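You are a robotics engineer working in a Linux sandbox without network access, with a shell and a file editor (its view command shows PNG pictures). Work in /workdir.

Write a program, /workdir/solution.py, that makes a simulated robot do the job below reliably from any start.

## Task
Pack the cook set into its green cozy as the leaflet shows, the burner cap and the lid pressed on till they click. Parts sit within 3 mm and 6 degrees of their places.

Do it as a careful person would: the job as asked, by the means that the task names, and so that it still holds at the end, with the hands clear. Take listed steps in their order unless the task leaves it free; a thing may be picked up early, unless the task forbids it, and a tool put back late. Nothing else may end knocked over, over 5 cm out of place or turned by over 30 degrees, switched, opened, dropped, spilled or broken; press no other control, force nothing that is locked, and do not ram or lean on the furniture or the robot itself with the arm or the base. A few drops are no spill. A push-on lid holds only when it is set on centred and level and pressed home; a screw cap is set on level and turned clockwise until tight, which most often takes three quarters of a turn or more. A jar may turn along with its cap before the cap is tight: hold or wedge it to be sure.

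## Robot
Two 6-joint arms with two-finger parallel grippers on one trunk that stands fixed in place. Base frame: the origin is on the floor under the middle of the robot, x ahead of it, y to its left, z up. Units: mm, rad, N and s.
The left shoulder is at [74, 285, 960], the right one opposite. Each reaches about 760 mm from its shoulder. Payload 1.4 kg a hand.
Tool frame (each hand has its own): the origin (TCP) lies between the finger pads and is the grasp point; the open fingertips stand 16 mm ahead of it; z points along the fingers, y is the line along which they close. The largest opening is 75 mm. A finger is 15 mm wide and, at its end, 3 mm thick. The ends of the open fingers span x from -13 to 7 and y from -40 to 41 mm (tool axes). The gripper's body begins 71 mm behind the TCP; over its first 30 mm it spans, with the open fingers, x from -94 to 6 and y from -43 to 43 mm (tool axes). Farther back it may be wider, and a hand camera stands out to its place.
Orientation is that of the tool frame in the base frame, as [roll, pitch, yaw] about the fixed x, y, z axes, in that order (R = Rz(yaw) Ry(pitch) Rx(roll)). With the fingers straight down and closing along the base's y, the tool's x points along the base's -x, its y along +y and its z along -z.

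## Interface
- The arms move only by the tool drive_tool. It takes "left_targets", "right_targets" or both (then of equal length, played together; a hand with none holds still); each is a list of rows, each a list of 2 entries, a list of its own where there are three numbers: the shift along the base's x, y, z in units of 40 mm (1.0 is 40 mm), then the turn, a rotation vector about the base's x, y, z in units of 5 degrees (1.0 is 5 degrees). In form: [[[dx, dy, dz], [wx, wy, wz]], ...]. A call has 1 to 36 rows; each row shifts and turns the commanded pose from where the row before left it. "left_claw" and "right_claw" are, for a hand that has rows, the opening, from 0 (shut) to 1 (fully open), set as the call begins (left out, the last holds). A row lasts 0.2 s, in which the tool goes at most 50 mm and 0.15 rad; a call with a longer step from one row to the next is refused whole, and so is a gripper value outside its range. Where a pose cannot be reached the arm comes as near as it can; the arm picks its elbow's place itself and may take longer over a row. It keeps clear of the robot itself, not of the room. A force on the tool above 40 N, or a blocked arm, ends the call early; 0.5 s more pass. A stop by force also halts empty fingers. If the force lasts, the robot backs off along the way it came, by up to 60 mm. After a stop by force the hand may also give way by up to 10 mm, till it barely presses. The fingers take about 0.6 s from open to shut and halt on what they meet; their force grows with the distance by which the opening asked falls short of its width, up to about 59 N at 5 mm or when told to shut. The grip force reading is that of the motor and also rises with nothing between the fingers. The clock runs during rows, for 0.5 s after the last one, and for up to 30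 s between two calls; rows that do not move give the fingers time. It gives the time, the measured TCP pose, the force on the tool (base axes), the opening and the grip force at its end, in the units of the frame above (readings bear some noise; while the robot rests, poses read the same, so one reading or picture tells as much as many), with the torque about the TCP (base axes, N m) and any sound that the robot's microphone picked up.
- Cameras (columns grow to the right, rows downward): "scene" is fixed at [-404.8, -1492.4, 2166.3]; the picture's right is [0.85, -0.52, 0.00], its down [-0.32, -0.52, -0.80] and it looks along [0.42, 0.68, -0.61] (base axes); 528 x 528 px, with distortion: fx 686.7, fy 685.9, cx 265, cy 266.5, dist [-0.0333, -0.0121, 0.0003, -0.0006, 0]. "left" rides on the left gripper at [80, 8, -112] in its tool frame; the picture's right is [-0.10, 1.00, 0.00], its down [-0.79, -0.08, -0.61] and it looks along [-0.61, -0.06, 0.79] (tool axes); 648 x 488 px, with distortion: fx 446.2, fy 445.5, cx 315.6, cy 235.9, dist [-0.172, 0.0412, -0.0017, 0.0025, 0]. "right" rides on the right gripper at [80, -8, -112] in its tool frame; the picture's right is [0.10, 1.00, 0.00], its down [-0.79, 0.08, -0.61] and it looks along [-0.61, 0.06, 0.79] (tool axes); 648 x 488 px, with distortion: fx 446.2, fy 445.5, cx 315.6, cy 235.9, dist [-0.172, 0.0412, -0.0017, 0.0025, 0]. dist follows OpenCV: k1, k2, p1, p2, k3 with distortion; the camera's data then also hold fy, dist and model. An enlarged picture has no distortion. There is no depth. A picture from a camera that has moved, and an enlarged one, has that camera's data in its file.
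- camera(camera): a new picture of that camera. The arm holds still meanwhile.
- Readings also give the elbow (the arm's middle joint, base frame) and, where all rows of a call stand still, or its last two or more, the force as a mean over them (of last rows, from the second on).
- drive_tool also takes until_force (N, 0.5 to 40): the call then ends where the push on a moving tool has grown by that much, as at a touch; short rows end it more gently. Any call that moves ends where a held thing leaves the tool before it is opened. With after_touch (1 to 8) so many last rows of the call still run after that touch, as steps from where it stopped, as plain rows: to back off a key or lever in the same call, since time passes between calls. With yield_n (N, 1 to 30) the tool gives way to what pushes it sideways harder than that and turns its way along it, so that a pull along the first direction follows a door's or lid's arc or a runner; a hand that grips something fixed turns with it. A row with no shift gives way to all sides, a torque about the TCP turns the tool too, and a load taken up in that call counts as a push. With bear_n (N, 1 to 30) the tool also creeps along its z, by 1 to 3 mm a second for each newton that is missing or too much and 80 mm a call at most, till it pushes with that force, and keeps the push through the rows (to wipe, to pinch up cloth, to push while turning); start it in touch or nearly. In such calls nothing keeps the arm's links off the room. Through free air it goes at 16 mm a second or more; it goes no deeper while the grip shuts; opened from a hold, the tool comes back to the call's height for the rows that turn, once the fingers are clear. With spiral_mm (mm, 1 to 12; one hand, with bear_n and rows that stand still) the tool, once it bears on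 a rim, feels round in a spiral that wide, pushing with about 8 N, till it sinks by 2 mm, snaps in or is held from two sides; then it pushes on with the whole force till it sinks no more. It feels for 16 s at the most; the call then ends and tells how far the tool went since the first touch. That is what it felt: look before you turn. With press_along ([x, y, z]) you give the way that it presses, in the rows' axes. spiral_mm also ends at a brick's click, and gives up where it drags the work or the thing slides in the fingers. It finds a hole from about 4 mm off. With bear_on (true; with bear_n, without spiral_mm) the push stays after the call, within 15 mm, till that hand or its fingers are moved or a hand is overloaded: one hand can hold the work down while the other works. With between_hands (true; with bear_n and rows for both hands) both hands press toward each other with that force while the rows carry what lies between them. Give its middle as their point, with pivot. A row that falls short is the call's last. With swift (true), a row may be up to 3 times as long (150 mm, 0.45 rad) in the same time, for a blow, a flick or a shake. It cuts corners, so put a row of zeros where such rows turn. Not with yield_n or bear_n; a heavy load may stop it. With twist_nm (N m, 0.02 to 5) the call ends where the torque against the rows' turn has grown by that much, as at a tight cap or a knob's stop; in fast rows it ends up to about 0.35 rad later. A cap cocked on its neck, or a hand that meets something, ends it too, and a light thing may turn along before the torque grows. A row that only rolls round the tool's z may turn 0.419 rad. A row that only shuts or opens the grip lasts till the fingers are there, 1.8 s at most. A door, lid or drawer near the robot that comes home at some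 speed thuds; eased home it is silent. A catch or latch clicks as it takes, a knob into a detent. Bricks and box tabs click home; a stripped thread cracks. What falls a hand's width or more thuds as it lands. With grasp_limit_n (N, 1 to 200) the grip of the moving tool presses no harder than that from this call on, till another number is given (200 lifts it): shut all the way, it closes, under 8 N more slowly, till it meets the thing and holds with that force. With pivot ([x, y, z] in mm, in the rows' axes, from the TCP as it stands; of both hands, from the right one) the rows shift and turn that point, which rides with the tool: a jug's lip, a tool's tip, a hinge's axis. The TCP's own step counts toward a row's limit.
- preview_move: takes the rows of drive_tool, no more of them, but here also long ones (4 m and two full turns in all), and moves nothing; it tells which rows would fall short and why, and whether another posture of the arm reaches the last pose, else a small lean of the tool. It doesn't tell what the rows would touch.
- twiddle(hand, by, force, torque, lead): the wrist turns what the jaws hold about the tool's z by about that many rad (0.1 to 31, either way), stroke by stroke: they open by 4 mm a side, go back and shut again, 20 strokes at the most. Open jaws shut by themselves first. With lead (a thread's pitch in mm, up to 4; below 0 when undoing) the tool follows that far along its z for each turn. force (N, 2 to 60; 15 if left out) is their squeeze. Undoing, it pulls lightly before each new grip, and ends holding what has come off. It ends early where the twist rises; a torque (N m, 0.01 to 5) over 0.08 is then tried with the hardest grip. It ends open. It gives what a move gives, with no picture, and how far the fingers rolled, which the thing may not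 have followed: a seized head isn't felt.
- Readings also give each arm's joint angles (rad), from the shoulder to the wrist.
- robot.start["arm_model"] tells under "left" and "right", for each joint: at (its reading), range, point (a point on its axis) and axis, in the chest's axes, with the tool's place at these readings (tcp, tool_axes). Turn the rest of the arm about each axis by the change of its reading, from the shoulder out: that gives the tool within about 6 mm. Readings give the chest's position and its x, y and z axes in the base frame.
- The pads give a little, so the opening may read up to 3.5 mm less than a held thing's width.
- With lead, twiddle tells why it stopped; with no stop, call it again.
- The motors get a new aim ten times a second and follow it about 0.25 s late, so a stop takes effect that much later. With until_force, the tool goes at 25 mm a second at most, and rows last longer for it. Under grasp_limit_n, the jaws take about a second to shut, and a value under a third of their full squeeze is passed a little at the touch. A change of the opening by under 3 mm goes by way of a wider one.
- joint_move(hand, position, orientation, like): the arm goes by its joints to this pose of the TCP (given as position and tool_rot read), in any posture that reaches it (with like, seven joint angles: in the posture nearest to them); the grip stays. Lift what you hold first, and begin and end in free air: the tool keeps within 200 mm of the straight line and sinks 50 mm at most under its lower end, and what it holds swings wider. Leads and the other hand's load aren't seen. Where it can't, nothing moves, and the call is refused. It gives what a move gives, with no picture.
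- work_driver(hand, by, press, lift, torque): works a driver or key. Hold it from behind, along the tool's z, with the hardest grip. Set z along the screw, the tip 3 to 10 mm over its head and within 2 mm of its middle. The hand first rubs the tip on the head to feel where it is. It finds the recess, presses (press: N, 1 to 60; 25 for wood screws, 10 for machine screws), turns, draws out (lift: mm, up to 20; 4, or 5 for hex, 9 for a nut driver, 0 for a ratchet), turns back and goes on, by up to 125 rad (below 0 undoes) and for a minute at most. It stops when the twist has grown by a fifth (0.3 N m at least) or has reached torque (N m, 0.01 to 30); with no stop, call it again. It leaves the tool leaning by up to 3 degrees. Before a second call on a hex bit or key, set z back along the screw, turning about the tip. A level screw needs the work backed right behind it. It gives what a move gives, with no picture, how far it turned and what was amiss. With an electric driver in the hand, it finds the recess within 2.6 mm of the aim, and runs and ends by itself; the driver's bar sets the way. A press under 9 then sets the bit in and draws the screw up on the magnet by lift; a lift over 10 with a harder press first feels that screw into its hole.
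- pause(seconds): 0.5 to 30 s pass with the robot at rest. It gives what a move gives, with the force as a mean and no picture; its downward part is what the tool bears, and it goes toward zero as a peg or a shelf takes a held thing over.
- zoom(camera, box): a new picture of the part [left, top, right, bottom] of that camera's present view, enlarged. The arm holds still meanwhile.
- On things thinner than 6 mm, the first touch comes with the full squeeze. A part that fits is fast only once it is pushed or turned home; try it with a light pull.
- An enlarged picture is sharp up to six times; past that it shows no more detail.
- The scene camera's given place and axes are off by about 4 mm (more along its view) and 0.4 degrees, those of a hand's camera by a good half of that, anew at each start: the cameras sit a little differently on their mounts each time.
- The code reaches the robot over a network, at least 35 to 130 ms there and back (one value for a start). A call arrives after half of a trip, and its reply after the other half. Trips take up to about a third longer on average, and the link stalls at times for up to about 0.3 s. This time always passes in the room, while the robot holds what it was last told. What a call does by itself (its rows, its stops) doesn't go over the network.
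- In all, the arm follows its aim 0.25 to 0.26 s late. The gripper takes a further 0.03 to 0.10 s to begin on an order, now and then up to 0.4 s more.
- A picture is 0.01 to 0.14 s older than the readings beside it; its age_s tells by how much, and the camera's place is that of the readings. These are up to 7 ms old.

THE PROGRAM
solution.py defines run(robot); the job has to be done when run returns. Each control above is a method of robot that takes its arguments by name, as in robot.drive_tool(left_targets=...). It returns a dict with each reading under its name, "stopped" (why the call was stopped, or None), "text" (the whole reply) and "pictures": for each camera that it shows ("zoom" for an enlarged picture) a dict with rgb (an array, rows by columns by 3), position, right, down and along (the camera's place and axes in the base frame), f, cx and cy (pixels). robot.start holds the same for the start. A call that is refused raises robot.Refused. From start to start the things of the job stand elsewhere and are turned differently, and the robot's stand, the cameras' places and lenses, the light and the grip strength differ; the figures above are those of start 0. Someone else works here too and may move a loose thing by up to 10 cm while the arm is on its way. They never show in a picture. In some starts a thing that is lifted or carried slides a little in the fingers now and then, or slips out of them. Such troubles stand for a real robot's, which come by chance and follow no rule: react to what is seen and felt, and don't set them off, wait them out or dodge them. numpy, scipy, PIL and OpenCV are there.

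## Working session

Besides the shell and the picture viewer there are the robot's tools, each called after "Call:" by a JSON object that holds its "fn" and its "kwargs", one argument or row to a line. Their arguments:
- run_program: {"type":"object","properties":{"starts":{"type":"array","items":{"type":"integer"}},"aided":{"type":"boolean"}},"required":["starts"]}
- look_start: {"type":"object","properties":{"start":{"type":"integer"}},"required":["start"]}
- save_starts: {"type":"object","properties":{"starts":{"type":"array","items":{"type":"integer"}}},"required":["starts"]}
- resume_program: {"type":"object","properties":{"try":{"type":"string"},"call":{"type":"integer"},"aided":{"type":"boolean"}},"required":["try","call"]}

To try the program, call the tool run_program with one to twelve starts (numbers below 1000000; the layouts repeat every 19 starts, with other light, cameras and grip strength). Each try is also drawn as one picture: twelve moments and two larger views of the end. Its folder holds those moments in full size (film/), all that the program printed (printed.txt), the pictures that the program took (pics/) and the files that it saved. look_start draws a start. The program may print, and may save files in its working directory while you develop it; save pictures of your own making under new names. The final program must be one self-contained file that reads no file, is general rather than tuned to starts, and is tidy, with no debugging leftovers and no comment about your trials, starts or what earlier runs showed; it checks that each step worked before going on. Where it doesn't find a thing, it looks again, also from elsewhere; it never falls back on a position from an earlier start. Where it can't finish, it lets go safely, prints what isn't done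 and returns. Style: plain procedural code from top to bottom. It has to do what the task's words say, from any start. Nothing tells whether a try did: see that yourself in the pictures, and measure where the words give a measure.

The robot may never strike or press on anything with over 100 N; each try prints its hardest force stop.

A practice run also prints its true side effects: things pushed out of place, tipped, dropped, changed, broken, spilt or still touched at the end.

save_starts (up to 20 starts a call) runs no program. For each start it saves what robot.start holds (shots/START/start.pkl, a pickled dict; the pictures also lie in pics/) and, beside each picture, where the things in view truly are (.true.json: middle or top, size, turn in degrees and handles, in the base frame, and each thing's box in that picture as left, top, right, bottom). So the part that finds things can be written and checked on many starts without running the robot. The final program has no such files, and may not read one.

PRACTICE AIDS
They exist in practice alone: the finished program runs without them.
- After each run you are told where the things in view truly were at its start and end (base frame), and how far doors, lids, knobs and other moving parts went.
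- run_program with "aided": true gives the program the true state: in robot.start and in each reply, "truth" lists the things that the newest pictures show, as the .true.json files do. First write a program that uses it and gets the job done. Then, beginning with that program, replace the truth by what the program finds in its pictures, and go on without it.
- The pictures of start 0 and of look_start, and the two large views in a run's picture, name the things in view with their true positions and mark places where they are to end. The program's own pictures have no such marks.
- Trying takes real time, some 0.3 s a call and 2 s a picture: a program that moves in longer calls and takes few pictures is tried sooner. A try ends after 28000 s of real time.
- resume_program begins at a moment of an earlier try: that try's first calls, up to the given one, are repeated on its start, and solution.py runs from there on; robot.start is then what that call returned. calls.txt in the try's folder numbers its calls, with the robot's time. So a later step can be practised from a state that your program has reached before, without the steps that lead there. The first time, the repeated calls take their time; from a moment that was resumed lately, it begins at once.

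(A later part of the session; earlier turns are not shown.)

```bash
cd /workdir && sed -n 900,1380p solution.py
```

```text
            noise = np.hypot(0.6 * sigma, 0.15 * scale_at(pic, centre))
            weights = weights * min(1, 120 / (weights.sum() + 1e-9)) / noise ** 2
            strayed = np.r_[centre - apply(guess, pivot), turn_between(guess, T)]
            change = np.linalg.solve(jacobian.T @ (jacobian * weights[:, None]) + prior,
                                     jacobian.T @ (weights * offsets) - prior @ strayed)
            if len(shape) == 1:
                change[3:] -= T[:3, 2] * (T[:3, 2] @ change[3:])
            T = shift(centre + change[:3]) @ turn(change[3:]) @ shift(-centre) @ T
    return T


def narrowing(pic, T, off):
    """Sigmas for a guess that may be so many mm off."""
    start = np.clip(off * scale_at(pic, T[:3, 3]), 1.5, 24)
    return list(np.geomspace(start, 1, int(np.log(start) / np.log(1.6)) + 2)) + [1]


def edge_score(pic, shape, T, others=(), sigma=1.0):
    """The share of the shape's visible edges that the picture shows, and their length in mm."""
    points, tangents, length = visible_edges(pic, shape, T, others)
    if len(points) < 8:
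        return 0.0, 0.0
    seen = inverse(camera_pose(pic)) @ T
    _, _, offsets, weights = match_edges(pic, apply(seen, points), tangents @ seen[:3, :3].T, sigma)
    return float((weights * np.exp(-0.5 * (offsets / sigma) ** 2)).mean()), length


def surface(name):
    """Points spread over a part's surface, and which of them lie on its inner faces."""
    points, inner, step = [], [], RADIUS[name] / 7
    for cx, cy, profile in SHAPE[name]:
        for (r0, z0), (r1, z1) in zip(profile, profile[1:]):
            length = np.hypot(r1 - r0, z1 - z0)
            k = np.arange(int(np.pi * (r0 + r1) * length / step ** 2) if length > 2 else 0)
            s, a = 0.1 + 0.8 * (k + 0.5) / max(len(k), 1), 2.4 * k
            r, z = r0 + s * (r1 - r0), z0 + s * (z1 - z0)
            points.append(np.c_[cx + r * np.cos(a), cy + r * np.sin(a), z])
            inner += [z1 < z0] * len(k)
    return np.vstack(points), np.array(inner)


def colour_score(pic, name, T, others=()):
    """How well the picture shows the part's colours at T, and not all round it. As its faces mirror other things,
    either the outer or the inner ones will do. It counts little if the first colour is out of sight."""
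    to_camera, (points, inner) = inverse(camera_pose(pic)), surface(name)
    index = in_sight(pic, SHAPE[name], T, points, others)
    points, inner = points[index], inner[index]
    if len(points) < 3:
        return 0.0
    pixels, shares = project(pic, apply(to_camera @ T, points)), []
    for colour, low, high in PAINT[name]:
        section = (points[:, 2] >= low) & (points[:, 2] <= high)
        if section.sum() > 2:
            shown = sample(pic['colour'][colour], pixels[section])
            shares.append(max(np.average(shown, weights=0.1 + faces[section]) for faces in (inner, ~inner)))
        elif not shares:
            shares.append(0.4)
    spilt = 0.0
    if name in SMALL or name == 'cozy':
        outline = project(pic, apply(to_camera @ T, edges(SHAPE[name], UP * 500 + 1, 3)[0]))
        hull = cv2.convexHull(outline.astype(np.float32))[:, 0]
        ring = np.linspace(hull, np.roll(hull, -1, 0), 3, endpoint=False).reshape(-1, 2)
        ring += unit(ring - outline.mean(0)) * (2 + 2.5 * scale_at(pic, T[:3, 3]))
        alike = pic['colour'][PAINT[name][0][0]] & pic['free']
        if name == 'cap':
            alike &= pic['light'] < np.median(sample(pic['light'], pixels)) + 0.3
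        spilt = sample(alike, ring).mean()
    return float(np.sqrt(np.mean(shares) * min(shares)) * (1 - spilt))


def mouth_score(pic, T):
    """How well the measure's end that faces the camera agrees with T: its mouth is darker than its rim."""
    seen = inverse(camera_pose(pic)) @ T
    mouth = inverse(seen)[2, 3] > HEIGHT['measure'] / 2
    angles = np.linspace(0, 2 * np.pi, 36)
    rim, inside = (sample(tones(pic)['sharp'][..., 2], project(pic, apply(seen, np.c_[
        r * np.cos(angles), r * np.sin(angles), 0 * angles + mouth * HEIGHT['measure']]))) for r in (12.4, 9.5))
    step = np.median(np.log((rim + 1) / (inside + 1)))
    return 1 - 0.3 * abs(np.clip(step / 0.2, 0, 1) - mouth)


def likeness(pic, name, T, others=()):
    """From 0 to 1: how surely the picture shows the part at T."""
    score, length = edge_score(pic, SHAPE[name], T, others)
    score *= colour_score(pic, name, T, others) * min(1, length / (5 * RADIUS[name]))
    return score * mouth_score(pic, T) if name == 'measure' else score


def presence(pic, name, T, others=()):
    """Likeness for a part in the hand or in the pot, where shade and reflections leave little of its colours."""
    score, length = edge_score(pic, SHAPE[name], T, others)
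    return score * (0.75 + 0.25 * colour_score(pic, name, T, others)) * min(1, length / (4 * RADIUS[name]))


# ---------------------------------------------------------------- finding things

def circle_votes(pic, radius, height, count):
    """Likely middles of a level circle at this height: each edge pixel votes one radius to either side."""
    image = np.log(tones(pic)['blurred' if scale_at(pic, on_plane(pic, [[324, 150]], height)[0]) > 2.5 else 'sharp'])
    gx, gy = cv2.Sobel(image, -1, 1, 0), cv2.Sobel(image, -1, 0, 1)
    strongest = np.argmax(gx * gx + gy * gy, 2)[..., None]
    gx, gy = (np.take_along_axis(g, strongest, 2)[..., 0] for g in (gx, gy))
    outlines = cv2.Canny((gx * 1000).astype(np.int16), (gy * 1000).astype(np.int16), 70, 140, L2gradient=True)
    v, u = np.nonzero(outlines * pic['free'])
    if len(u) == 0:
        return []
    pixels = np.c_[u, v].astype(float)
    points = on_plane(pic, pixels, height)[:, :2]
    along = unit(on_plane(pic, pixels + unit(np.c_[-gy[v, u], gx[v, u]]), height)[:, :2] - points)
    across = radius * np.c_[-along[:, 1], along[:, 0]]
    centres = np.r_[points + across, points - across]
    weights = np.tile(np.linalg.norm(np.c_[points, np.full(len(u), height)] - camera_pose(pic)[:3, 3], axis=1), 2)
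    votes, xs, ys = np.histogram2d(*centres.T, bins=[np.arange(150, 851, 2), np.arange(-700, 701, 2)], weights=weights)
    votes = cv2.GaussianBlur(votes, (0, 0), 1.5) - cv2.GaussianBlur(votes, (0, 0), 6)
    i, j = np.nonzero((votes == cv2.dilate(votes, np.ones((9, 9)))) & (votes > 0))
    return [np.array([xs[i[k]] + 1, ys[j[k]] + 1, height]) for k in np.argsort(-votes[i, j])[:count]]


def patches(pic, colour):
    """A mask of the pixels of a colour, without specks."""
    mask = (tones(pic)['colour'][colour] & pic['free']).astype(np.uint8)
    return cv2.morphologyEx(mask, cv2.MORPH_OPEN, np.ones((3, 3)))


def blobs(pic, colour, radius):
    """Pixels at the middles of the patches of a colour that are about as large as a disc of this radius."""
    _, _, stats, centres = cv2.connectedComponentsWithStats(patches(pic, colour))
    found = []
    for area, pixel in sorted(zip(stats[1:, 4], centres[1:].tolist()), reverse=True):
        point = on_plane(pic, [pixel], world['top'] + 20)[0]
        if 0.2 < area / (np.pi * (radius * scale_at(pic, point)) ** 2) < 5 and in_work_area(point):
            found.append(pixel)
    return found[:5]


def in_work_area(point):
    if 'leaflet' in world:
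        x, y, _ = apply(inverse(world['leaflet']), point)
        if x > 30 and abs(y) < LEAFLET[1] / 2 - 10:
            return False
    return 170 < point[0] < 830 and abs(point[1] - world['board'][1, 3]) < WORK_AREA


def guesses(pic, name, lifted):
    """Poses at which the picture may show the part, so high over the board or the table: a list for each likely spot."""
    spots = []
    if name not in SMALL or name == 'cap':
        radius, height = {'cozy': (75, 36), 'pot': (70, 65), 'caddy': (65.5, 2), 'lid': (71.5, 6), 'cap': (22, 9)}[name]
        for centre in circle_votes(pic, radius, world['top'] + lifted + height, 8):
            if in_work_area(centre):
                headings = np.arange(0, 360, 8) if name == 'caddy' else [0]
                spots.append([shift(centre - UP * height) @ about('z', np.radians(a)) for a in headings])
    if name in SMALL:
        colour, low, high = PAINT[name][0]
        attitudes = [(0, 0)] + [(a, 20) for a in range(0, 360, 45)]
        if name != 'cap':
            attitudes += [(a, b) for a in range(0, 360, 20) for b in (60, 90)] + [(0, 180)]
        for pixel in blobs(pic, colour, 10.5 if name == 'flask' else RADIUS[name]):
            spot = []
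            for marked in (21, 40) if name == 'measure' else [(low + high) / 2]:
                for bearing, lean in np.radians(attitudes):
                    rise = RADIUS[name] * np.sin(lean) + max(marked * np.cos(lean), (marked - HEIGHT[name]) * np.cos(lean))
                    floor = ground(on_plane(pic, [pixel], world['top'] + lifted + rise)[0]) + lifted
                    spot.append(shift(on_plane(pic, [pixel], floor + rise)[0])
                                @ about('z', bearing) @ about('y', lean) @ shift(-UP * marked))
            spots.append(spot)
    return spots


def rested(name, T):
    """The nearest pose in which the part stands or lies flat on the board or the table."""
    centre, axis = middle(name, T), T[:3, 2]
    lying = abs(axis[2]) < 0.7
    centre[2] = ground(centre) + (RADIUS[name] if lying else HEIGHT[name] / 2)
    attitude = tipping(axis, axis * ([1, 1, 0] if lying else UP)) @ shift(-T[:3, 3]) @ T
    return shift(centre) @ attitude @ shift(-UP * HEIGHT[name] / 2)


def fallen(name, T):
    """Where a part is to be looked for that left the fingers at T."""
    T = rested(name, T)
    return raised(T, LANDING[name]) if in_cozy(T[:3, 3]) else T


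def is_flat(name, T):
    flat = rested(name, T)
    return np.linalg.norm(turn_between(T, flat)) < 0.045 and abs(T[2, 3] - flat[2, 3]) < 7


def plausibility(name, T):
    """A part has to rest on something. If neither upright nor flat on its side, it needs the board's edge,
    the leaflet or the packed parts to lean on."""
    centre, axis = middle(name, T), T[:3, 2]
    if is_flat(name, T):
        return 1.0 if axis[2] > -0.5 else 0.85
    lowest = centre[2] - HEIGHT[name] / 2 * abs(axis[2]) - RADIUS[name] * np.hypot(*axis[:2]) - world['top']
    if not -25 < lowest < (75 if in_cozy(centre) else 20):
        return 0.4
    if in_cozy(centre) or off_leaflet(centre) < RADIUS[name] + 25:
        return 0.9
    outward = off_board(centre + unit(axis * [1, 1, 0])) - off_board(centre)
    if abs(off_board(centre)) < max(RADIUS[name], HEIGHT[name] / 2) + 8 and (outward > 0.6 or abs(axis[2]) < 0.7):
        return 0.96
    return 0.75


def refine(pic, name, guess, off, others=()):
    """Fits a loose part, both freely and as it would rest. Gives the surer result: how sure, and the pose."""
    slant = 15 if name in SMALL else 5
    T = fit(pic, SHAPE[name], guess, (15, 15, 6, slant, slant, 15), narrowing(pic, guess, off), others)
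    flat = fit(pic, SHAPE[name], rested(name, T), (15, 15, 1, 0.3, 0.3, 15), narrowing(pic, guess, 1.5), others)
    return max([(likeness(pic, name, P, others) * plausibility(name, P), P) for P in (T, flat)], key=lambda item: item[0])


def polish(pic, name, best, others=()):
    """Fits again from poses round the best one, in case that one hangs on a wrong edge."""
    rng = np.random.default_rng(0)
    for _ in range(8):
        centre = middle(name, best[1])
        nudge = shift(centre + rng.normal(0, 1.5, 3)) @ turn(rng.normal(0, 2.5 / RADIUS[name], 3)) @ shift(-centre)
        best = max(best, refine(pic, name, nudge @ best[1], 1.2, others), key=lambda item: item[0])
    return best


def search(pic, name, others=(), lifted=0):
    """How surely the picture shows the part, and the pose at which it does so best."""
    ranked = []
    for spot in guesses(pic, name, lifted):
        colours = [colour_score(pic, name, T, others) for T in (spot[:1] if name == 'caddy' else spot)]
        sigma = 2.5 * scale_at(pic, spot[0][:3, 3])
        rated = [(colour * edge_score(pic, SHAPE[name], T, others, sigma)[0] * plausibility(name, T), T)
                 for T, colour in zip(spot, np.resize(colours, len(spot))) if colour > max(0.15, 0.6 * max(colours))]
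        ranked += sorted(rated, key=lambda item: -item[0])[:6]
    guessed = [T for _, T in sorted(ranked, key=lambda item: -item[0])[:7]]
    return max([(0.0, None)] + [refine(pic, name, T, 4, others) for T in guessed], key=lambda item: item[0])


def find_board(pics):
    """The place where a rectangle of the board's size covers the most wood."""
    best = (-np.inf, None)
    xs, ys = np.arange(100, 850, 3.0), np.arange(-750, 750, 3.0)
    grid = np.stack(np.meshgrid(xs, ys, [world['top']], indexing='ij'), -1)[:, :, 0]
    wood = seen = 0
    for pic in pics:
        pixels = project(pic, apply(inverse(camera_pose(pic)), grid))
        free = sample(tones(pic)['free'], pixels)
        wood, seen = wood + (free & sample(pic['colour']['wood'], pixels)), seen + free
    evidence = ((wood - 0.2 * seen) / np.maximum(seen, 1)).astype(np.float32)
    for angle in np.arange(-10, 10.1, 0.5):
        spin = cv2.getRotationMatrix2D((250, 125), angle, 1)
        cover = cv2.blur(cv2.warpAffine(evidence, spin, evidence.shape[::-1]),
                         (int(BOARD[1] / 3) | 1, int(BOARD[0] / 3) | 1), borderType=cv2.BORDER_CONSTANT)
        if cover.max() > best[0]:
            i, j = np.unravel_index(cover.argmax(), cover.shape)
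            column, row = cv2.invertAffineTransform(spin) @ [j, i, 1]
            best = (cover.max(), shift(grid[0, 0] + [3 * row, 3 * column, 0]) @ about('z', -np.radians(angle)))
    return best[1]


def find_leaflet(pics):
    """The middle of the leaflet's lower edge, behind the board: inside that edge and its sides it is brighter."""
    half, slope = LEAFLET[1] / 2, unit(LEAFLET * [1, 0, 1])
    rim = [(np.array([0, y, 0]), slope) for y in np.linspace(-half, half, 14)]
    rim += [(slope * s + [0, side * half, 0], np.array([0, -side, 0])) for side in (1, -1) for s in np.linspace(15, 150, 6)]
    probes = np.array([[point + 7 * inward, point - 7 * inward] for point, inward in rim]).reshape(-1, 3)
    x, y, angle = np.meshgrid(np.arange(150, 250, 5), np.arange(-160, 161, 6), np.radians(np.arange(-10, 11, 2)))
    poses = (world['board'] @ shift(np.stack([x, y, 0 * x - BOARD[2]], -1)) @ about('z', angle)).reshape(-1, 4, 4)
    score = 0
    for pic in pics:
        pixels = project(pic, apply(inverse(camera_pose(pic)) @ poses, probes))
        image = cv2.GaussianBlur(np.log(tones(pic)['sharp'][..., 2]), (0, 0), 4) * pic['free']
        light = sample(image, pixels).reshape(len(poses), -1, 2)
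        score = score + ((light[..., 0] - light[..., 1]).clip(-0.3, 0.4) * (light > 0).all(-1)).sum(1)
    return poses[score.argmax()] @ shift([-10, 0, 0])


# ---------------------------------------------------------------- calibration

def find_camera(pic):
    """Corrects the camera's place on its hand by the outline of the open fingers."""
    arm, half = arms[pic['hand']], pic['width'] / 2
    outer = [(6, 3.2, 14.5), (6, 4.4, 8), (6, 5.8, 0), (6, 8.1, -12), (6, 13.1, -24), (6, 18.2, -36)]
    inner = [(-4.4, 0.05, 15), (-13, 0.4, 8), (-21.1, 0.8, 0), (-29.4, 1.3, -10), (-37.9, 1.8, -20), (-46.7, 2.3, -30)]
    pieces = [(np.array(ends) + [0, half, 0]) * [1, side, 1] for side in (1, -1)
              for chain in (outer, inner, *[[(6, 0.6, 16), (6, 2.4, 16)]] * 2) for ends in zip(chain, chain[1:])]
    points = np.vstack([np.linspace(*ends, 6) for ends in pieces])
    tangents = np.vstack([np.tile(unit(ends[1] - ends[0]), (6, 1)) for ends in pieces])
    rotation = inverse(arm['mount'])[:3, :3]
    grey = np.log(tones(pic)['sharp']).mean(2)
    strength = cv2.GaussianBlur(np.hypot(cv2.Sobel(grey, -1, 1, 0), cv2.Sobel(grey, -1, 0, 1)), (0, 0), 1.5)
    offsets = np.stack(np.meshgrid(*[np.arange(-8, 8.1, 0.8)] * 3), -1).reshape(-1, 3)
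    seen = apply(inverse(shift(offsets) @ arm['mount']), points[::2])
    offset = offsets[np.sqrt(sample(strength, project(pic, seen))).sum(1).argmax()]
    for sigma in (2, 1.5, 1, 1):
        pixels, normals, misses, weights = match_edges(
            pic, apply(inverse(arm['mount']), points - offset), tangents @ rotation.T, sigma)

        def residuals(x):
            moved = project(pic, apply(inverse(arm['mount']), points - x)) - pixels
            return np.r_[((moved * normals).sum(1) - misses) * weights, 0.2 * x]

        offset = least_squares(residuals, offset, loss='soft_l1').x
    return offset


def find_cast(pics):
    """A camera's colour cast, from the wood of the board."""
    a, b, light = np.concatenate([np.array(chroma(pic, (0, 0))).reshape(3, -1) for pic in pics], 1)
    wood = (a > 0.03) & (a < 0.33) & (b > 0.17) & (b < 0.48) & (light > np.median(light))
    return np.array([np.median(a[wood]) - 0.17, np.median(b[wood]) - 0.31]) if wood.sum() > 1000 else np.zeros(2)


def sight_cozy(pic):
    """The cozy's pose as this picture alone shows it, whatever the arm's errors: first by the border of the
    largest green patch, then by its edges. None if it isn't well in view."""
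    contours = cv2.findContours(patches(pic, 'green'), cv2.RETR_EXTERNAL, cv2.CHAIN_APPROX_NONE)[0]
    patch = max(contours, key=cv2.contourArea, default=[])
    if len(patch) < 150:
        return None
    border = patch[::3, 0].astype(float)
    guess = shift(on_plane(pic, [border.mean(0)], world['top'] + 20)[0] - UP * 20)
    border = border[sample(cv2.erode(pic['free'].astype(np.uint8), np.ones((9, 9))), border) > 0]
    rims, to_camera = edges(SHAPE['cozy'], UP * 500 + 1, 6)[0], inverse(camera_pose(pic))
    directions = np.exp(1j * np.radians(np.arange(0, 360, 4)))
    directions = np.c_[directions.real, directions.imag].T

    def placed(x):
        return guess @ shift(x[:3]) @ turn(np.radians([x[3], x[4], 0]))

    def outside(x):
        extent = (project(pic, apply(to_camera @ placed(x), rims)) @ directions).max(0)
        return np.r_[(border @ directions - extent).max(1), x / [40, 40, 30, 2, 2]]

    if len(border) < 0.55 * len(patch) / 3:
        return None
    T = placed(least_squares(outside, np.zeros(5), loss='soft_l1', x_scale=5, max_nfev=40).x)
    T = fit(pic, SHAPE['cozy'], T, (10, 10, 10, 5, 5, 5), narrowing(pic, T, 2))
    shown = sample(pic['free'], project(pic, apply(to_camera @ T, rims))).mean()
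    return T if shown > 0.6 and likeness(pic, 'cozy', T) > 0.55 else None


def calibrate(sightings):
    """Finds the joint errors of both arms, and the board's height, with which all sightings (pictures and poses)
    show the cozy level and on one spot of the board. Gives that spot, or None if they don't agree."""
    spread = np.r_[np.radians([0.5, 3, 3, 3, 3, 3]), np.radians([0.01, 0.3, 0.3, 1, 1, 0.5])]
    seen = np.array([inverse(camera_pose(pic)) @ T for pic, T in sightings])
    trust = np.minimum(1, 300 / seen[:, 2, 3:]) ** 2

    def residuals(x):
        errors = dict(zip(SIDE, x[3:].reshape(2, 12) * spread))
        poses = np.array([true_pose(pic['hand'], pic['joints'], errors[pic['hand']]) @ arms[pic['hand']]['camera']
                          for pic, _ in sightings]) @ seen
        misses = np.c_[(poses[:, :3, 3] - x[:3]) / [1.5, 1.5, 1.2], np.degrees(poses[:, :2, 2]) / 0.4]
        return np.r_[(trust * misses).ravel(), x[3:], (x[2] - world['top']) / 20]

    best = least_squares(residuals, np.r_[sightings[-1][1][:3, 3], np.zeros(24)], loss='soft_l1', f_scale=2, max_nfev=20)
    if np.sqrt((best.fun ** 2).mean()) > 1.5:
        return None
    for hand, errors in zip(SIDE, best.x[3:].reshape(2, 12) * spread):
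        arms[hand]['calibration'] = errors
    return best.x[:3]


# ---------------------------------------------------------------- keeping track of the parts

def screens(pic, skip, near):
    """The shapes and poses of what may hide a part near this point."""
    found = [(SHAPE[name], T) for name, T in world['parts'].items()
             if name not in skip and np.linalg.norm((T[:3, 3] - near)[:2]) < RADIUS[name] + 130]
    if arms[pic['hand']]['holds'] and arms[pic['hand']]['holds'][0] not in skip:
        name, held = arms[pic['hand']]['holds']
        found.append((SHAPE[name], true_pose(pic['hand'], pic['joints']) @ held))
    return found


def taken(name, T):
    """Whether another part is known to be on this spot. A small part may well lie in a large one."""
    return any(np.linalg.norm((middle(name, T) - middle(other, P))[:2]) < 0.6 * max(RADIUS[name], RADIUS[other])
               for other, P in world['parts'].items()
               if other != name and other not in world['packed'] and (name not in SMALL or other in SMALL))


def confirm(robot, name, T):
    """Takes a close look at where the part may be, and more looks from elsewhere while it shows off that spot or
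    only faintly. Keeps its pose and gives the hand that saw it, if it is there."""
    faint = []
    for _ in range(4):
        centre = middle(name, T)
        facing = np.arctan2(T[1, 2], T[0, 2]) if name == 'measure' and abs(T[2, 2]) < 0.7 else None
        if facing is not None and np.cos(facing) < 0:
            facing += np.pi
        slant = ((45, 25, 60) if name == 'cap' else (30, 50, 10))[len(faint) % 3]
        hand = look_at(robot, SIDE, centre, 200 + RADIUS[name], slant / (1 + in_cozy(centre)), facing, (name, T))
        if hand is None:
            break
        pic = photo(robot, hand, centre, RADIUS[name] + 45)
        hiding = screens(pic, [name], T[:3, 3])
        best = max(search(pic, name, hiding, LANDING[name] * in_cozy(centre)), refine(pic, name, T, 4, hiding),
                   key=lambda item: item[0])
        score, T = polish(pic, name, best, hiding) if best[0] > 0.2 else best
        if score < FAINT or taken(name, T):
            break
        if np.linalg.norm(middle(name, T) - centre) < 25:
            if score > SURE or any(np.linalg.norm((T - P)[:3, 3]) < 7 and T[:3, 2] @ P[:3, 2] > 0.99 for P in faint):
                world['parts'][name] = T
                return hand
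            faint.append(T)
    return None


def find_in(robot, name, pics, lifted=0):
    """Follows up the likeliest sightings of the part in these pictures."""
    tried = []
    for score, T in sorted((search(pic, name, (), lifted) for pic in pics), key=lambda item: -item[0]):
        if score > 0.12 and len(tried) < 3 and not taken(name, T) and all(np.linalg.norm(T[:3, 3] - p) > 30 for p in tried):
            if confirm(robot, name, T):
                return True
            tried.append(T[:3, 3])
    return False


def overview(robot, hand, spots, distance, slant=25):
    """Pictures of these spots of the table; y counts outward on the hand's side."""
    return [photo(robot, hand) for x, y in spots
            if look_at(robot, [hand], (x, -SIDE[hand] * y, world['top']), distance, slant)]


def locate(robot, name):
    """Finds the part anew: where it was last seen, then round there, then in the cozy, then all over the table."""
    last = world['parts'].pop(name, None)
    if last is not None:
        if confirm(robot, name, last):
            return True
        hand = look_at(robot, SIDE, middle(name, last), 380, 15)
        if hand and find_in(robot, name, [photo(robot, hand)]):
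            return True
        centre = middle('pot', world['parts']['cozy'])
        hand = look_at(robot, SIDE, centre, 260, 5)
        if hand and find_in(robot, name, [photo(robot, hand, centre, 100)], LANDING[name]):
            return True
    sides = ['left', 'right'] if name in ('pot', 'lid') else ['right', 'left']
    return any(find_in(robot, name, overview(robot, hand, spots, distance, slant))
               for spots, distance, slant in ((SURVEY, 400, 25), (SEARCH, 330, 10)) for hand in sides)


def check_surroundings(robot, name):
    """Looks for other loose parts that have been moved into the present view. Tells whether there are any."""
    pic, moved = photo(robot, next(hand for hand in SIDE if not arms[hand]['parked'])), False
    hiding = [(SHAPE[packed], world['parts'][packed]) for packed in world['packed'][:2]]
    for other in ORDER:
        if other != name and other not in world['packed']:
            (score, T), known = search(pic, other, hiding), world['parts'].get(other)
            if (score > (SURE if other in SMALL else 0.55) and not taken(other, T) and not in_cozy(middle(other, T))
                    and (known is None or np.linalg.norm(middle(other, T) - middle(other, known)) > 20)):
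                moved |= bool(confirm(robot, other, T))
    return moved


def joint_shape(names):
    """Upright parts as one shape, in the frame of the first."""
    shape = []
    for name in names:
        T = inverse(world['parts'][names[0]]) @ world['parts'][name]
        for x, y, profile in SHAPE[name]:
            at = apply(T, [x, y, 0])
            shape.append((at[0], at[1], [(r, z + at[2]) for r, z in profile]))
    return shape


def move_packed(names, before, after):
    for name in names:
        world['parts'][name] = after @ inverse(before) @ world['parts'][name]


def track_packed(pic, off, rise, least):
    """Fits the packed parts, which stand level, to the picture: all together, then by the pot alone, then the
    caddy with its load, which has play in the pot. Off and rise tell how far out they may be, sideways and up.
    Tells whether the picture shows at least that share of their edges."""
    parts, packed, before = world['parts'], world['packed'], world['parts']['cozy']
    shape, hiding = joint_shape(packed), screens(pic, packed, before[:3, 3])
    after = level(fit(pic, shape, before, (off, off, rise, 0.01, 0.01, 1.5), narrowing(pic, before, off), hiding))
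```

```bash
cd /workdir && sed -n 1380,1900p solution.py
```

```text
    after = level(fit(pic, shape, before, (off, off, rise, 0.01, 0.01, 1.5), narrowing(pic, before, off), hiding))
    score, length = edge_score(pic, shape, after, hiding, 1.5)
    if score < least or length < 60:
        return False
    move_packed(packed, before, after)
    inside = [name for name in packed[2:] if name != 'lid']
    for names, play, along in ((packed[1:2], 0.7, packed), (inside, 1.5, inside)):
        if names:
            before, shape = parts[names[0]], joint_shape(names)
            hiding = screens(pic, names, before[:3, 3])
            if visible_edges(pic, shape, before, hiding)[2] > 120:
                spread = (play, play, 0.05, 0.01, 0.01, 2 * play)
                after = fit(pic, shape, before, spread, narrowing(pic, before, play), hiding)
                move_packed(along, before, level(after))
    return True


def find_packed(pic):
    """Finds the packed parts in a picture, where they were or wherever they have been moved. Tells whether it did."""
    if track_packed(pic, 4, 0.5, 0.72):
        return True
    before, shape = world['parts']['cozy'], joint_shape(world['packed'])
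    radius, height = (70, 70) if 'pot' in world['packed'] else (75, 36)
    turns = np.radians(np.arange(0, 360, 8) if 'caddy' in world['packed'] else [0])
    poses = [shift(centre - UP * height) @ about('z', heading(before) + angle)
             for centre in circle_votes(pic, radius, world['top'] + height, 3) for angle in turns
             if np.linalg.norm((centre - before[:3, 3])[:2]) < 130]
    sigma = 2 * scale_at(pic, before[:3, 3])
    hiding = screens(pic, world['packed'], before[:3, 3])
    poses = sorted(poses, key=lambda T: -edge_score(pic, shape, T, hiding, sigma)[0])[:3] + [before]
    poses = [level(fit(pic, shape, T, (6, 6, 2, 0.01, 0.01, 4), narrowing(pic, T, 4), hiding)) for T in poses]
    after = max(poses, key=lambda T: edge_score(pic, shape, T, hiding, 1.5)[0])
    move_packed(world['packed'], before, after)
    if track_packed(pic, 2, 1, 0.6):
        return True
    move_packed(world['packed'], after, before)
    return False


def track_held(pic):
    """Fits the part in the hand to the picture, and tells whether it is there. It is taken to have slid or
    swung between the fingers only if that fits clearly better."""
    hand = pic['hand']
    (name, held), tool = arms[hand]['holds'], true_pose(hand, pic['joints'])
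    hiding, axes = screens(pic, [name], tool[:3, 3]), tool[:3, :3]
    firm = (2, 2, 2, 1.5, 1.5, 1.5) if name in ('pot', 'caddy', 'lid') else (2, 1, 2, 0.2, 0.3, 0.2)
    fits = [fit(pic, SHAPE[name], tool @ held, firm, narrowing(pic, tool, off), hiding, axes) for off in (0.4, 1.5)]
    score, T = max([(presence(pic, name, P, hiding), P) for P in fits], key=lambda item: item[0])
    sigma = 1.5 * scale_at(pic, T[:3, 3])
    for enough, swings, slides in ((0.75, range(-16, 17, 8), range(-8, 9, 4)), (SEATED, range(-90, 91, 12), (-9, 0, 9))):
        if score > enough:
            break
        moved = [tool @ shift(PINCH + [x, 0, z]) @ about('y', swing) @ shift(-PINCH) @ held
                 for swing in np.radians(swings) for x in slides for z in slides]
        for guess in sorted(moved, key=lambda P: -edge_score(pic, SHAPE[name], P, hiding, sigma)[0])[:6]:
            P = fit(pic, SHAPE[name], guess, (4, 1, 4, 2, 6, 3), narrowing(pic, guess, 2), hiding, axes)
            doubt = 0.08 + 0.1 * np.linalg.norm(turn_between(tool @ held, P)).clip(0, 0.5)
            score, T = max((score, T), ((1 - doubt) * presence(pic, name, P, hiding), P), key=lambda item: item[0])
    if score > HELD:
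        arms[hand]['holds'] = name, inverse(tool) @ T
    return score > HELD


def inspect(robot, hand, slant=30):
    """Looks into the cozy, with this hand if it can, and brings the packed parts' poses up to date.
    Gives the hand that saw them, or None."""
    world['inspector'] = None
    for distance in (280, 380):
        centre = middle('pot', world['parts']['cozy'])
        hand = look_at(robot, [hand], centre, distance, slant) or look_at(robot, SIDE, centre, distance, slant)
        if hand is None:
            break
        if find_packed(photo(robot, hand, centre, 105) if distance < 300 else photo(robot, hand)):
            world['inspector'] = hand
            break
    return world['inspector']


def shows_seated(pic, name):
    """Whether the picture shows the part level, centred and down in its seat."""
    seat = seat_pose(name)
    hiding = screens(pic, [name], seat[:3, 3])
    fits = [fit(pic, SHAPE[name], raised(world['parts'][name], up), (1, 1, 2, 3, 3, 4), narrowing(pic, seat, 1.5), hiding)
            for up in (0, 5, 12)]
    score, T = max([(presence(pic, name, T, hiding), T) for T in fits], key=lambda item: item[0])
    miss = inverse(seat) @ T
    return (score > SEATED and np.linalg.norm(miss[:2, 3]) < 3 and abs(miss[2, 3]) < 3.5 and tilt(miss) < 5
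            and (name != 'caddy' or abs(heading(miss)) < np.radians(4)))


def is_seated(robot, hand, name):
    """Checks by sight, from up to three sides, that the part sits in its seat, and counts it as packed if so."""
    parts, known = world['parts'], dict(world['parts'])
    world['packed'].append(name)
    parts[name] = shift(seat_pose(name)[:3, 3]) @ about('z', heading(parts[name]))
    for eye, slant in ((hand, 30), (other_hand(hand), 25), (hand, 12)):
        eye = inspect(robot, eye, slant)
        if eye and shows_seated(photo(robot, eye, middle(name, parts[name]), RADIUS[name] + 25), name):
            return True
    world['packed'].remove(name)
    parts.update(known)
    world['inspector'] = None
    return False


def circle_cozy(robot, hand, cozy):
    """Sightings of the cozy by one hand from three sides, each a picture and a pose."""
    sightings = []
    for aside, slant in ((-1, 20), (0, 50), (1, 20), (0, 15), (0.5, 35), (-0.5, 35)):
        centre = middle('cozy', sightings[-1][1] if sightings else cozy)
        outward = np.arctan2(centre[1] + 300 * SIDE[hand], centre[0] - 60)
        if len(sightings) < 3 and look_at(robot, [hand], centre, 260, slant, outward + aside):
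            pic = photo(robot, hand, centre, 115) if sightings else photo(robot, hand)
            T = sight_cozy(pic)
            sightings += [] if T is None else [(pic, T)]
    return sightings


def survey(robot):
    """Looks the table over, calibrates both arms on the cozy, and finds the parts. Tells if there is a cozy."""
    pics = []
    for hand, arm in arms.items():
        mine = overview(robot, hand, SURVEY, 400)
        arm['cast'] = find_cast(mine)
        arm['camera'] = shift(np.median([find_camera(dict(pic)) for pic in mine], 0)) @ arm['mount']
        pics += mine
    spot, views = None, pics
    for _ in range(3):
        sightings = [(pic, T) for pic in views for T in [sight_cozy(pic)] if T is not None]
        if sightings:
            cozy = sightings[-1][1]
            world['board'] = shift([cozy[0, 3] - 25, cozy[1, 3], world['top']])
            world['leaflet'] = world['board'] @ shift([170, 0, -BOARD[2]])
            close = [circle_cozy(robot, hand, cozy) for hand in list(SIDE)[::-1]]
            spot = calibrate(sightings + sum(close, [])) if min(map(len, close)) > 1 else None
        if spot is not None:
            break
        views = [pic for hand in SIDE for pic in overview(robot, hand, SEARCH[::4] + SEARCH[5:6], 330, 10)]
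    else:
        return False
    world['top'], world['parts']['cozy'] = spot[2], shift(spot)
    world['board'] = find_board(pics)
    world['leaflet'] = find_leaflet(pics)
    for name in ['pot', 'lid', 'caddy', 'burner', 'match case', 'measure', 'flask', 'cap']:
        find_in(robot, name, pics) or locate(robot, name)
    return True


# ---------------------------------------------------------------- handling the parts

def lower(robot, hand, goal, step=2.5):
    """Glides down to a pose, with a light push if the tool hangs back. Gives how far above it the tool stays."""
    for push in (0, 2, 4):
        glide(robot, hand, goal, step, push)
        lag = (arms[hand]['read'] - as_read(hand, goal))[:3, 3]
        if lag[2] < 2.5:
            break
    if push:
        glide(robot, hand, goal, 4)
    return lag[2]


def lift(robot, hand, height):
    drive(robot, hand, line(arms[hand]['command'], aim_for(hand, raised(tool_pose(hand), height)), 8))


def let_go(robot, hand):
    """Opens the fingers as far as there is room, and draws them up off the part."""
    arm, tool = arms[hand], tool_pose(hand)
    (name, held), width = arm['holds'], arm['width'] + 1.3
    roomy = [more for more in (24, 18, 14, 10) if clearance(apply(tool, hand_points(width + more))) > 3]
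    set_fingers(robot, hand, width + max(roomy, default=NARROW))
    arm['holds'], world['parts'][name] = None, tool @ held
    glide(robot, hand, raised(tool, 25), 4)
    lift(robot, hand, max(world['top'] + 80 - tool[2, 3], 10))


def reach_round(robot, hand, name, grasp, opening):
    """Steers the open fingers round the part by sight. Tells whether they got there."""
    parts = world['parts']
    planned = parts[name]
    top = apply(planned, edges(SHAPE[name], UP * 500 + 1, 5)[0])[:, 2].max()
    if not travel(robot, hand, raised(planned @ grasp, top + 26 - apply(planned @ grasp, PINCH)[2]), opening):
        return False
    for first in (True, False):
        pic = photo(robot, hand, middle(name, parts[name]), RADIUS[name] + 40)
        hiding = screens(pic, [name], planned[:3, 3])
        offsets = np.r_[np.zeros((1, 3)), 6 * np.eye(3), -6 * np.eye(3)] if first else np.zeros((1, 3))
        sigmas = narrowing(pic, planned, 1.5 + first)
        fits = [fit(pic, SHAPE[name], guess, (8, 8, 3, 1, 1, 3), sigmas, hiding) for guess in shift(offsets) @ parts[name]]
        T = max(fits, key=lambda T: presence(pic, name, T, hiding))
        score, length = edge_score(pic, SHAPE[name], T, hiding)
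        if length > 3 * RADIUS[name]:
            if score < 0.55 or np.linalg.norm(middle(name, T) - middle(name, parts[name])) > (20 if first else 8):
                break
            parts[name] = T
        if first:
            settle(robot, hand, raised(parts[name] @ grasp, 12))
        elif lower(robot, hand, parts[name] @ grasp) < 6:
            return True
    lift(robot, hand, 50)
    return False


def gripped(name, held, grasp):
    """The part's pose in the tool's frame once the pads have squared it up and pushed it to their middle."""
    if name != 'pot':
        axis = held[:3, 2]
        squared = axis * ([0, 1, 0] if abs(axis[1]) > 0.9 else [1, 0, 1])
        held = shift(PINCH) @ tipping(axis, squared) @ shift(-PINCH) @ held
    return shift([0, -apply(held @ grasp, PINCH)[1], 0]) @ held


def pick_up(robot, name, plan):
    """Grips the part and lifts it. If it hangs otherwise than it should, it is put back.
    Gives the pose from which it was lifted, or None."""
    hand, arm, parts = plan['hand'], arms[plan['hand']], world['parts']
    if not reach_round(robot, hand, name, plan['grasp'], plan['opening']):
        return None
    set_fingers(robot, hand, 0)
    tool = tool_pose(hand)
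    held = inverse(tool) @ parts.pop(name)
    arm['holds'] = name, gripped(name, held, plan['grasp'])
    lift(robot, hand, rim_height() - world['top'] + 10 if in_cozy(tool[:3, 3]) else 30)
    if see_held(robot, hand):
        return tool @ arm['holds'][1]
    if arm['holds']:
        glide(robot, hand, tool, 3)
        let_go(robot, hand)
    return None


def see_held(robot, hand):
    """Tells whether a new picture shows the part in the fingers. A hand that has lost it opens and rises."""
    arm = arms[hand]
    name, held = arm['holds']
    T = tool_pose(hand) @ held
    if arm['width'] > (EMPTY if name == 'pot' else 6):
        seen = track_held(photo(robot, hand, middle(name, T), RADIUS[name] + 30))
        if seen or name != 'pot':
            return seen
    print(f'The {name} is no longer in the fingers.')
    arm['holds'], world['parts'][name] = None, fallen(name, T)
    set_fingers(robot, hand, 20)
    lift(robot, hand, 40)
    return False


def best_heading(hand, place):
    """The place, turned about the upright so that the hand gets there best with the part as it is held."""
    name, held = arms[hand]['holds']
    turns = np.radians(np.arange(0, 360, 5)) if name != 'caddy' else np.zeros(1)
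    centre = middle(name, place)
    places = shift(centre) @ about('z', turns) @ shift(-centre) @ place
    cost = rate_poses(hand, places @ inverse(held), arms[hand]['width'] + NARROW, 80, 0.5, 7, [name])
    cost += 0.3 * (1 - np.cos(turns))
    return places[cost.argmin()] if np.isfinite(cost.min()) else None


def set_down(robot, hand, place):
    """Puts the held part down on the table."""
    arm = arms[hand]
    travel(robot, hand, raised(place @ inverse(arm['holds'][1]), 25))
    if see_held(robot, hand) or arm['holds']:
        goal = place @ inverse(arm['holds'][1])
        settle(robot, hand, raised(goal, 12))
        glide(robot, hand, raised(goal, -5), 2)
        let_go(robot, hand)


def look_past(robot, hand):
    """Moves the held part a little aside, to where the camera sees most of the packed parts, and finds them
    from there. Tells whether it did."""
    pic, cozy, shape = tones(photo(robot, hand)), world['parts']['cozy'], joint_shape(world['packed'])
    offsets = [(r * np.cos(a), r * np.sin(a), 10) for r in (0, 50, 90) for a in np.radians(np.arange(0, 360, 30))]
    poses = shift(offsets) @ tool_pose(hand)
    costs = rate_poses(hand, poses, arms[hand]['width'], 0, 6, 15) + np.linalg.norm(offsets, axis=1) / 60
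    costs[clearance(apply(poses, load_points(hand))) < 8] = np.inf
    for i in np.flatnonzero(np.isfinite(costs)):
        view = dict(pic, joints=readings_for(hand, poses[i]))
        costs[i] -= 4 * np.log(10 + visible_edges(view, shape, cozy, screens(view, world['packed'], cozy[:3, 3]))[2])
    glide(robot, hand, poses[costs.argmin()], 10)
    return find_packed(photo(robot, hand))


def shows_seat(pic, name, low):
    """Whether the picture shows enough of the packed parts, past the pot's wall and the held part, to steer by."""
    if name in SMALL:
        return not low or camera_pose(pic)[2, 3] > rim_height() + OVER_RIM
    pot = world['parts'].get('pot')
    return pot is not None and visible_edges(pic, SHAPE['pot'], pot, screens(pic, ['pot'], pot[:3, 3]))[2] > 120


def steer(robot, hand, place):
    """Brings the held part straight over its seat, first above the rim and then just above the seat's mouth:
    by sight where the view allows, else by what was last seen. Gives the tool's pose with the part seated, or None."""
    arm = arms[hand]
    name, held = arm['holds']
    if name in ('pot', 'lid') and not look_past(robot, hand):
        return None

    def seat_now():
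        seat = seat_pose(name)
        return seat @ about('z', heading(place) - heading(seat))

    off = 1.5 if name in ('pot', 'lid') else 3
    for low, height, within in ((False, rim_height() - place[2, 3] + 14, 3), (True, SEAT[name][2] + 6, 1)):
        for attempt in range(7):
            goal = raised(seat_now() @ inverse(arm['holds'][1]), height)
            if glide(robot, hand, goal, 6)['stopped'] or arm['width'] < EMPTY:
                return None
            part = tool_pose(hand) @ arm['holds'][1]
            pic = photo(robot, hand, part[:3, 3], 75) if name in SMALL else photo(robot, hand)
            learn_droop(hand, goal)
            if not low and not track_held(pic):
                return None
            if np.linalg.norm(turn_between(held, arm['holds'][1]) * [1, 1, 0.5]) > 0.1:
                return None
            if shows_seat(pic, name, low):
                seen = track_packed(pic, off, off / 3 if name in SMALL else 0.05, 0.45 if low else 0.6)
                if not seen and (low or not look_past(robot, hand)):
                    return None
                off = 1.5
            miss = inverse(raised(seat_now(), height)) @ tool_pose(hand) @ arm['holds'][1]
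            aside = np.linalg.norm(miss[:2, 3])
            if aside > 20:
                return None
            if aside < within + attempt / 4 and abs(miss[2, 3]) < 3 + within and tilt(miss) < 1 + within:
                break
        else:
            return None
    return seat_now() @ inverse(arm['holds'][1])


def press_home(robot, hand, goal):
    """Presses the held cap or lid straight down, harder and harder. Tells whether it was heard to click."""
    arm = arms[hand]
    for push in (6, 11, 16, 21, 26):
        if 'snap' in arm['heard'] or glide(robot, hand, goal, 5, push)['stopped']:
            break
    drive(robot, hand, line(arm['command'], aim_for(hand, goal), 12))
    return 'snap' in arm['heard']


def draw_near(robot, hand, goal):
    """Slides a cozy that stands too far off a little nearer, by the pot that is still held in it."""
    step = plan_slide(hand, goal)
    if step is not None:
        glide(robot, hand, shift(step) @ goal, 1.5)
        lower(robot, hand, shift(step) @ raised(goal, -1))
        world['parts']['cozy'] = shift((tool_pose(hand) - goal)[:3, 3] * [1, 1, 0]) @ world['parts']['cozy']


def centre_load(robot, hand):
    """The caddy has play in the pot, and the pot in the cozy. Eases the closed pot by its knob to the side
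    where the two make up for each other."""
    off = (world['parts']['caddy'] - world['parts']['pot'])[:3, 3] * [1, 1, 0]
    glide(robot, hand, shift(-5 * unit(off)) @ tool_pose(hand), 1)


def put_in(robot, hand, place):
    """Steers the held part over its seat, eases it in, lowers it and lets go. Tells whether it went home."""
    name = arms[hand]['holds'][0]
    goal = steer(robot, hand, place)
    if goal is None:
        return False
    arms[hand]['heard'] = ''
    home = lower(robot, hand, raised(goal, max(SEAT[name][2] - 8, 0)), 1) < 5
    if name in CLICKING:
        home = home and press_home(robot, hand, goal)
    else:
        home = home and lower(robot, hand, raised(goal, -1)) < 5
    if not home:
        print(f'The {name} did not go into its seat.')
        return False
    if name == 'pot':
        draw_near(robot, hand, goal)
    if name == 'lid':
        centre_load(robot, hand)
    let_go(robot, hand)
    return True


def carry(robot, name, plan):
    """Takes the part where the plan says. If it won't go into its seat, it is put back. Tells whether it went in."""
    hand, arm = plan['hand'], arms[plan['hand']]
    origin = pick_up(robot, name, plan)
    if origin is None:
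        return False
    for _ in range(3 if plan['seat'] else 0):
        seat = seat_pose(name)
        place = best_heading(hand, seat @ about('z', heading(plan['place']) - heading(seat)))
        if place is None:
            break
        over = raised(place @ inverse(arm['holds'][1]), rim_height() - place[2, 3] + 22)
        if travel(robot, hand, over) and put_in(robot, hand, place):
            return True
        world['inspector'] = None
        glide(robot, hand, raised(tool_pose(hand), max(over[2, 3] - tool_pose(hand)[2, 3], 0)), 3)
        if not see_held(robot, hand):
            break
    if arm['holds']:
        place = None if plan['seat'] else best_heading(hand, plan['place'])
        set_down(robot, hand, origin if place is None else place)
    return False


def pack(robot, name):
    """Takes a part to its seat, by as many carries as that needs. Tells whether it sits there."""
    tried = []
    for _ in range(CARRIES):
        if not locate(robot, name):
            return False
        check_surroundings(robot, name)
        plan = plan_carry(name, tried)
        if plan and not plan['seat'] and look_at(robot, [plan['hand']], plan['place'][:3, 3], 260, 20):
            plan = plan_carry(name, tried) if check_surroundings(robot, name) else plan
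        if plan is None:
            inspect(robot, 'left')
            continue
        tried.append((plan['hand'], world['parts'][name] @ plan['grasp']))
        if plan['seat'] and world['inspector'] != plan['hand']:
            inspect(robot, plan['hand'])
        home = carry(robot, name, plan) or (name not in CLICKING and in_cozy(world['parts'][name][:3, 3]))
        if home and is_seated(robot, plan['hand'], name):
            return True
    return False


def clear_hands(robot):
    """Puts down whatever is still held, and takes both hands away."""
    for hand, arm in arms.items():
        if arm['holds']:
            name = arm['holds'][0]
            places = [best_heading(hand, shift(spot)) for spot in free_spots(name)]
            below = rested(name, tool_pose(hand) @ arm['holds'][1])
            set_down(robot, hand, next((place for place in places if place is not None), below))
    for hand in SIDE:
        park(robot, hand)


def run(robot):
    world.update(top=BENCH[2], board=shift(BENCH), parts={}, packed=[], inspector=None)
    for hand in list(SIDE)[::-1]:
        arms[hand] = {'calibration': np.zeros(12), 'holds': None, 'parked': False, 'droop': np.zeros(6), 'heard': '',
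                      'lens': robot.start['pictures'][hand], 'mask margin': 2.0}
    take_readings(robot.start)
    for arm in arms.values():
        arm['command'] = arm['read']
        arm['camera'] = inverse(arm['read']) @ given_pose(arm['lens'])
        arm['mount'], arm['mounts'] = arm['camera'].copy(), [arm['camera'][:3, 3]]
    try:
        if survey(robot):
            world['packed'].append('cozy')
            for name in ORDER:
                if not pack(robot, name):
                    break
    except robot.Refused as refusal:
        print('The robot refused a call:', refusal)
    clear_hands(robot)
    missing = [name for name in ORDER if name not in world['packed']]
    print('Not packed: ' + ', '.join(missing) if missing else 'The cook set is packed.')
```

```bash
cd /workdir && cp solution.py dev/final_034.py
```

```text
(no output)
```

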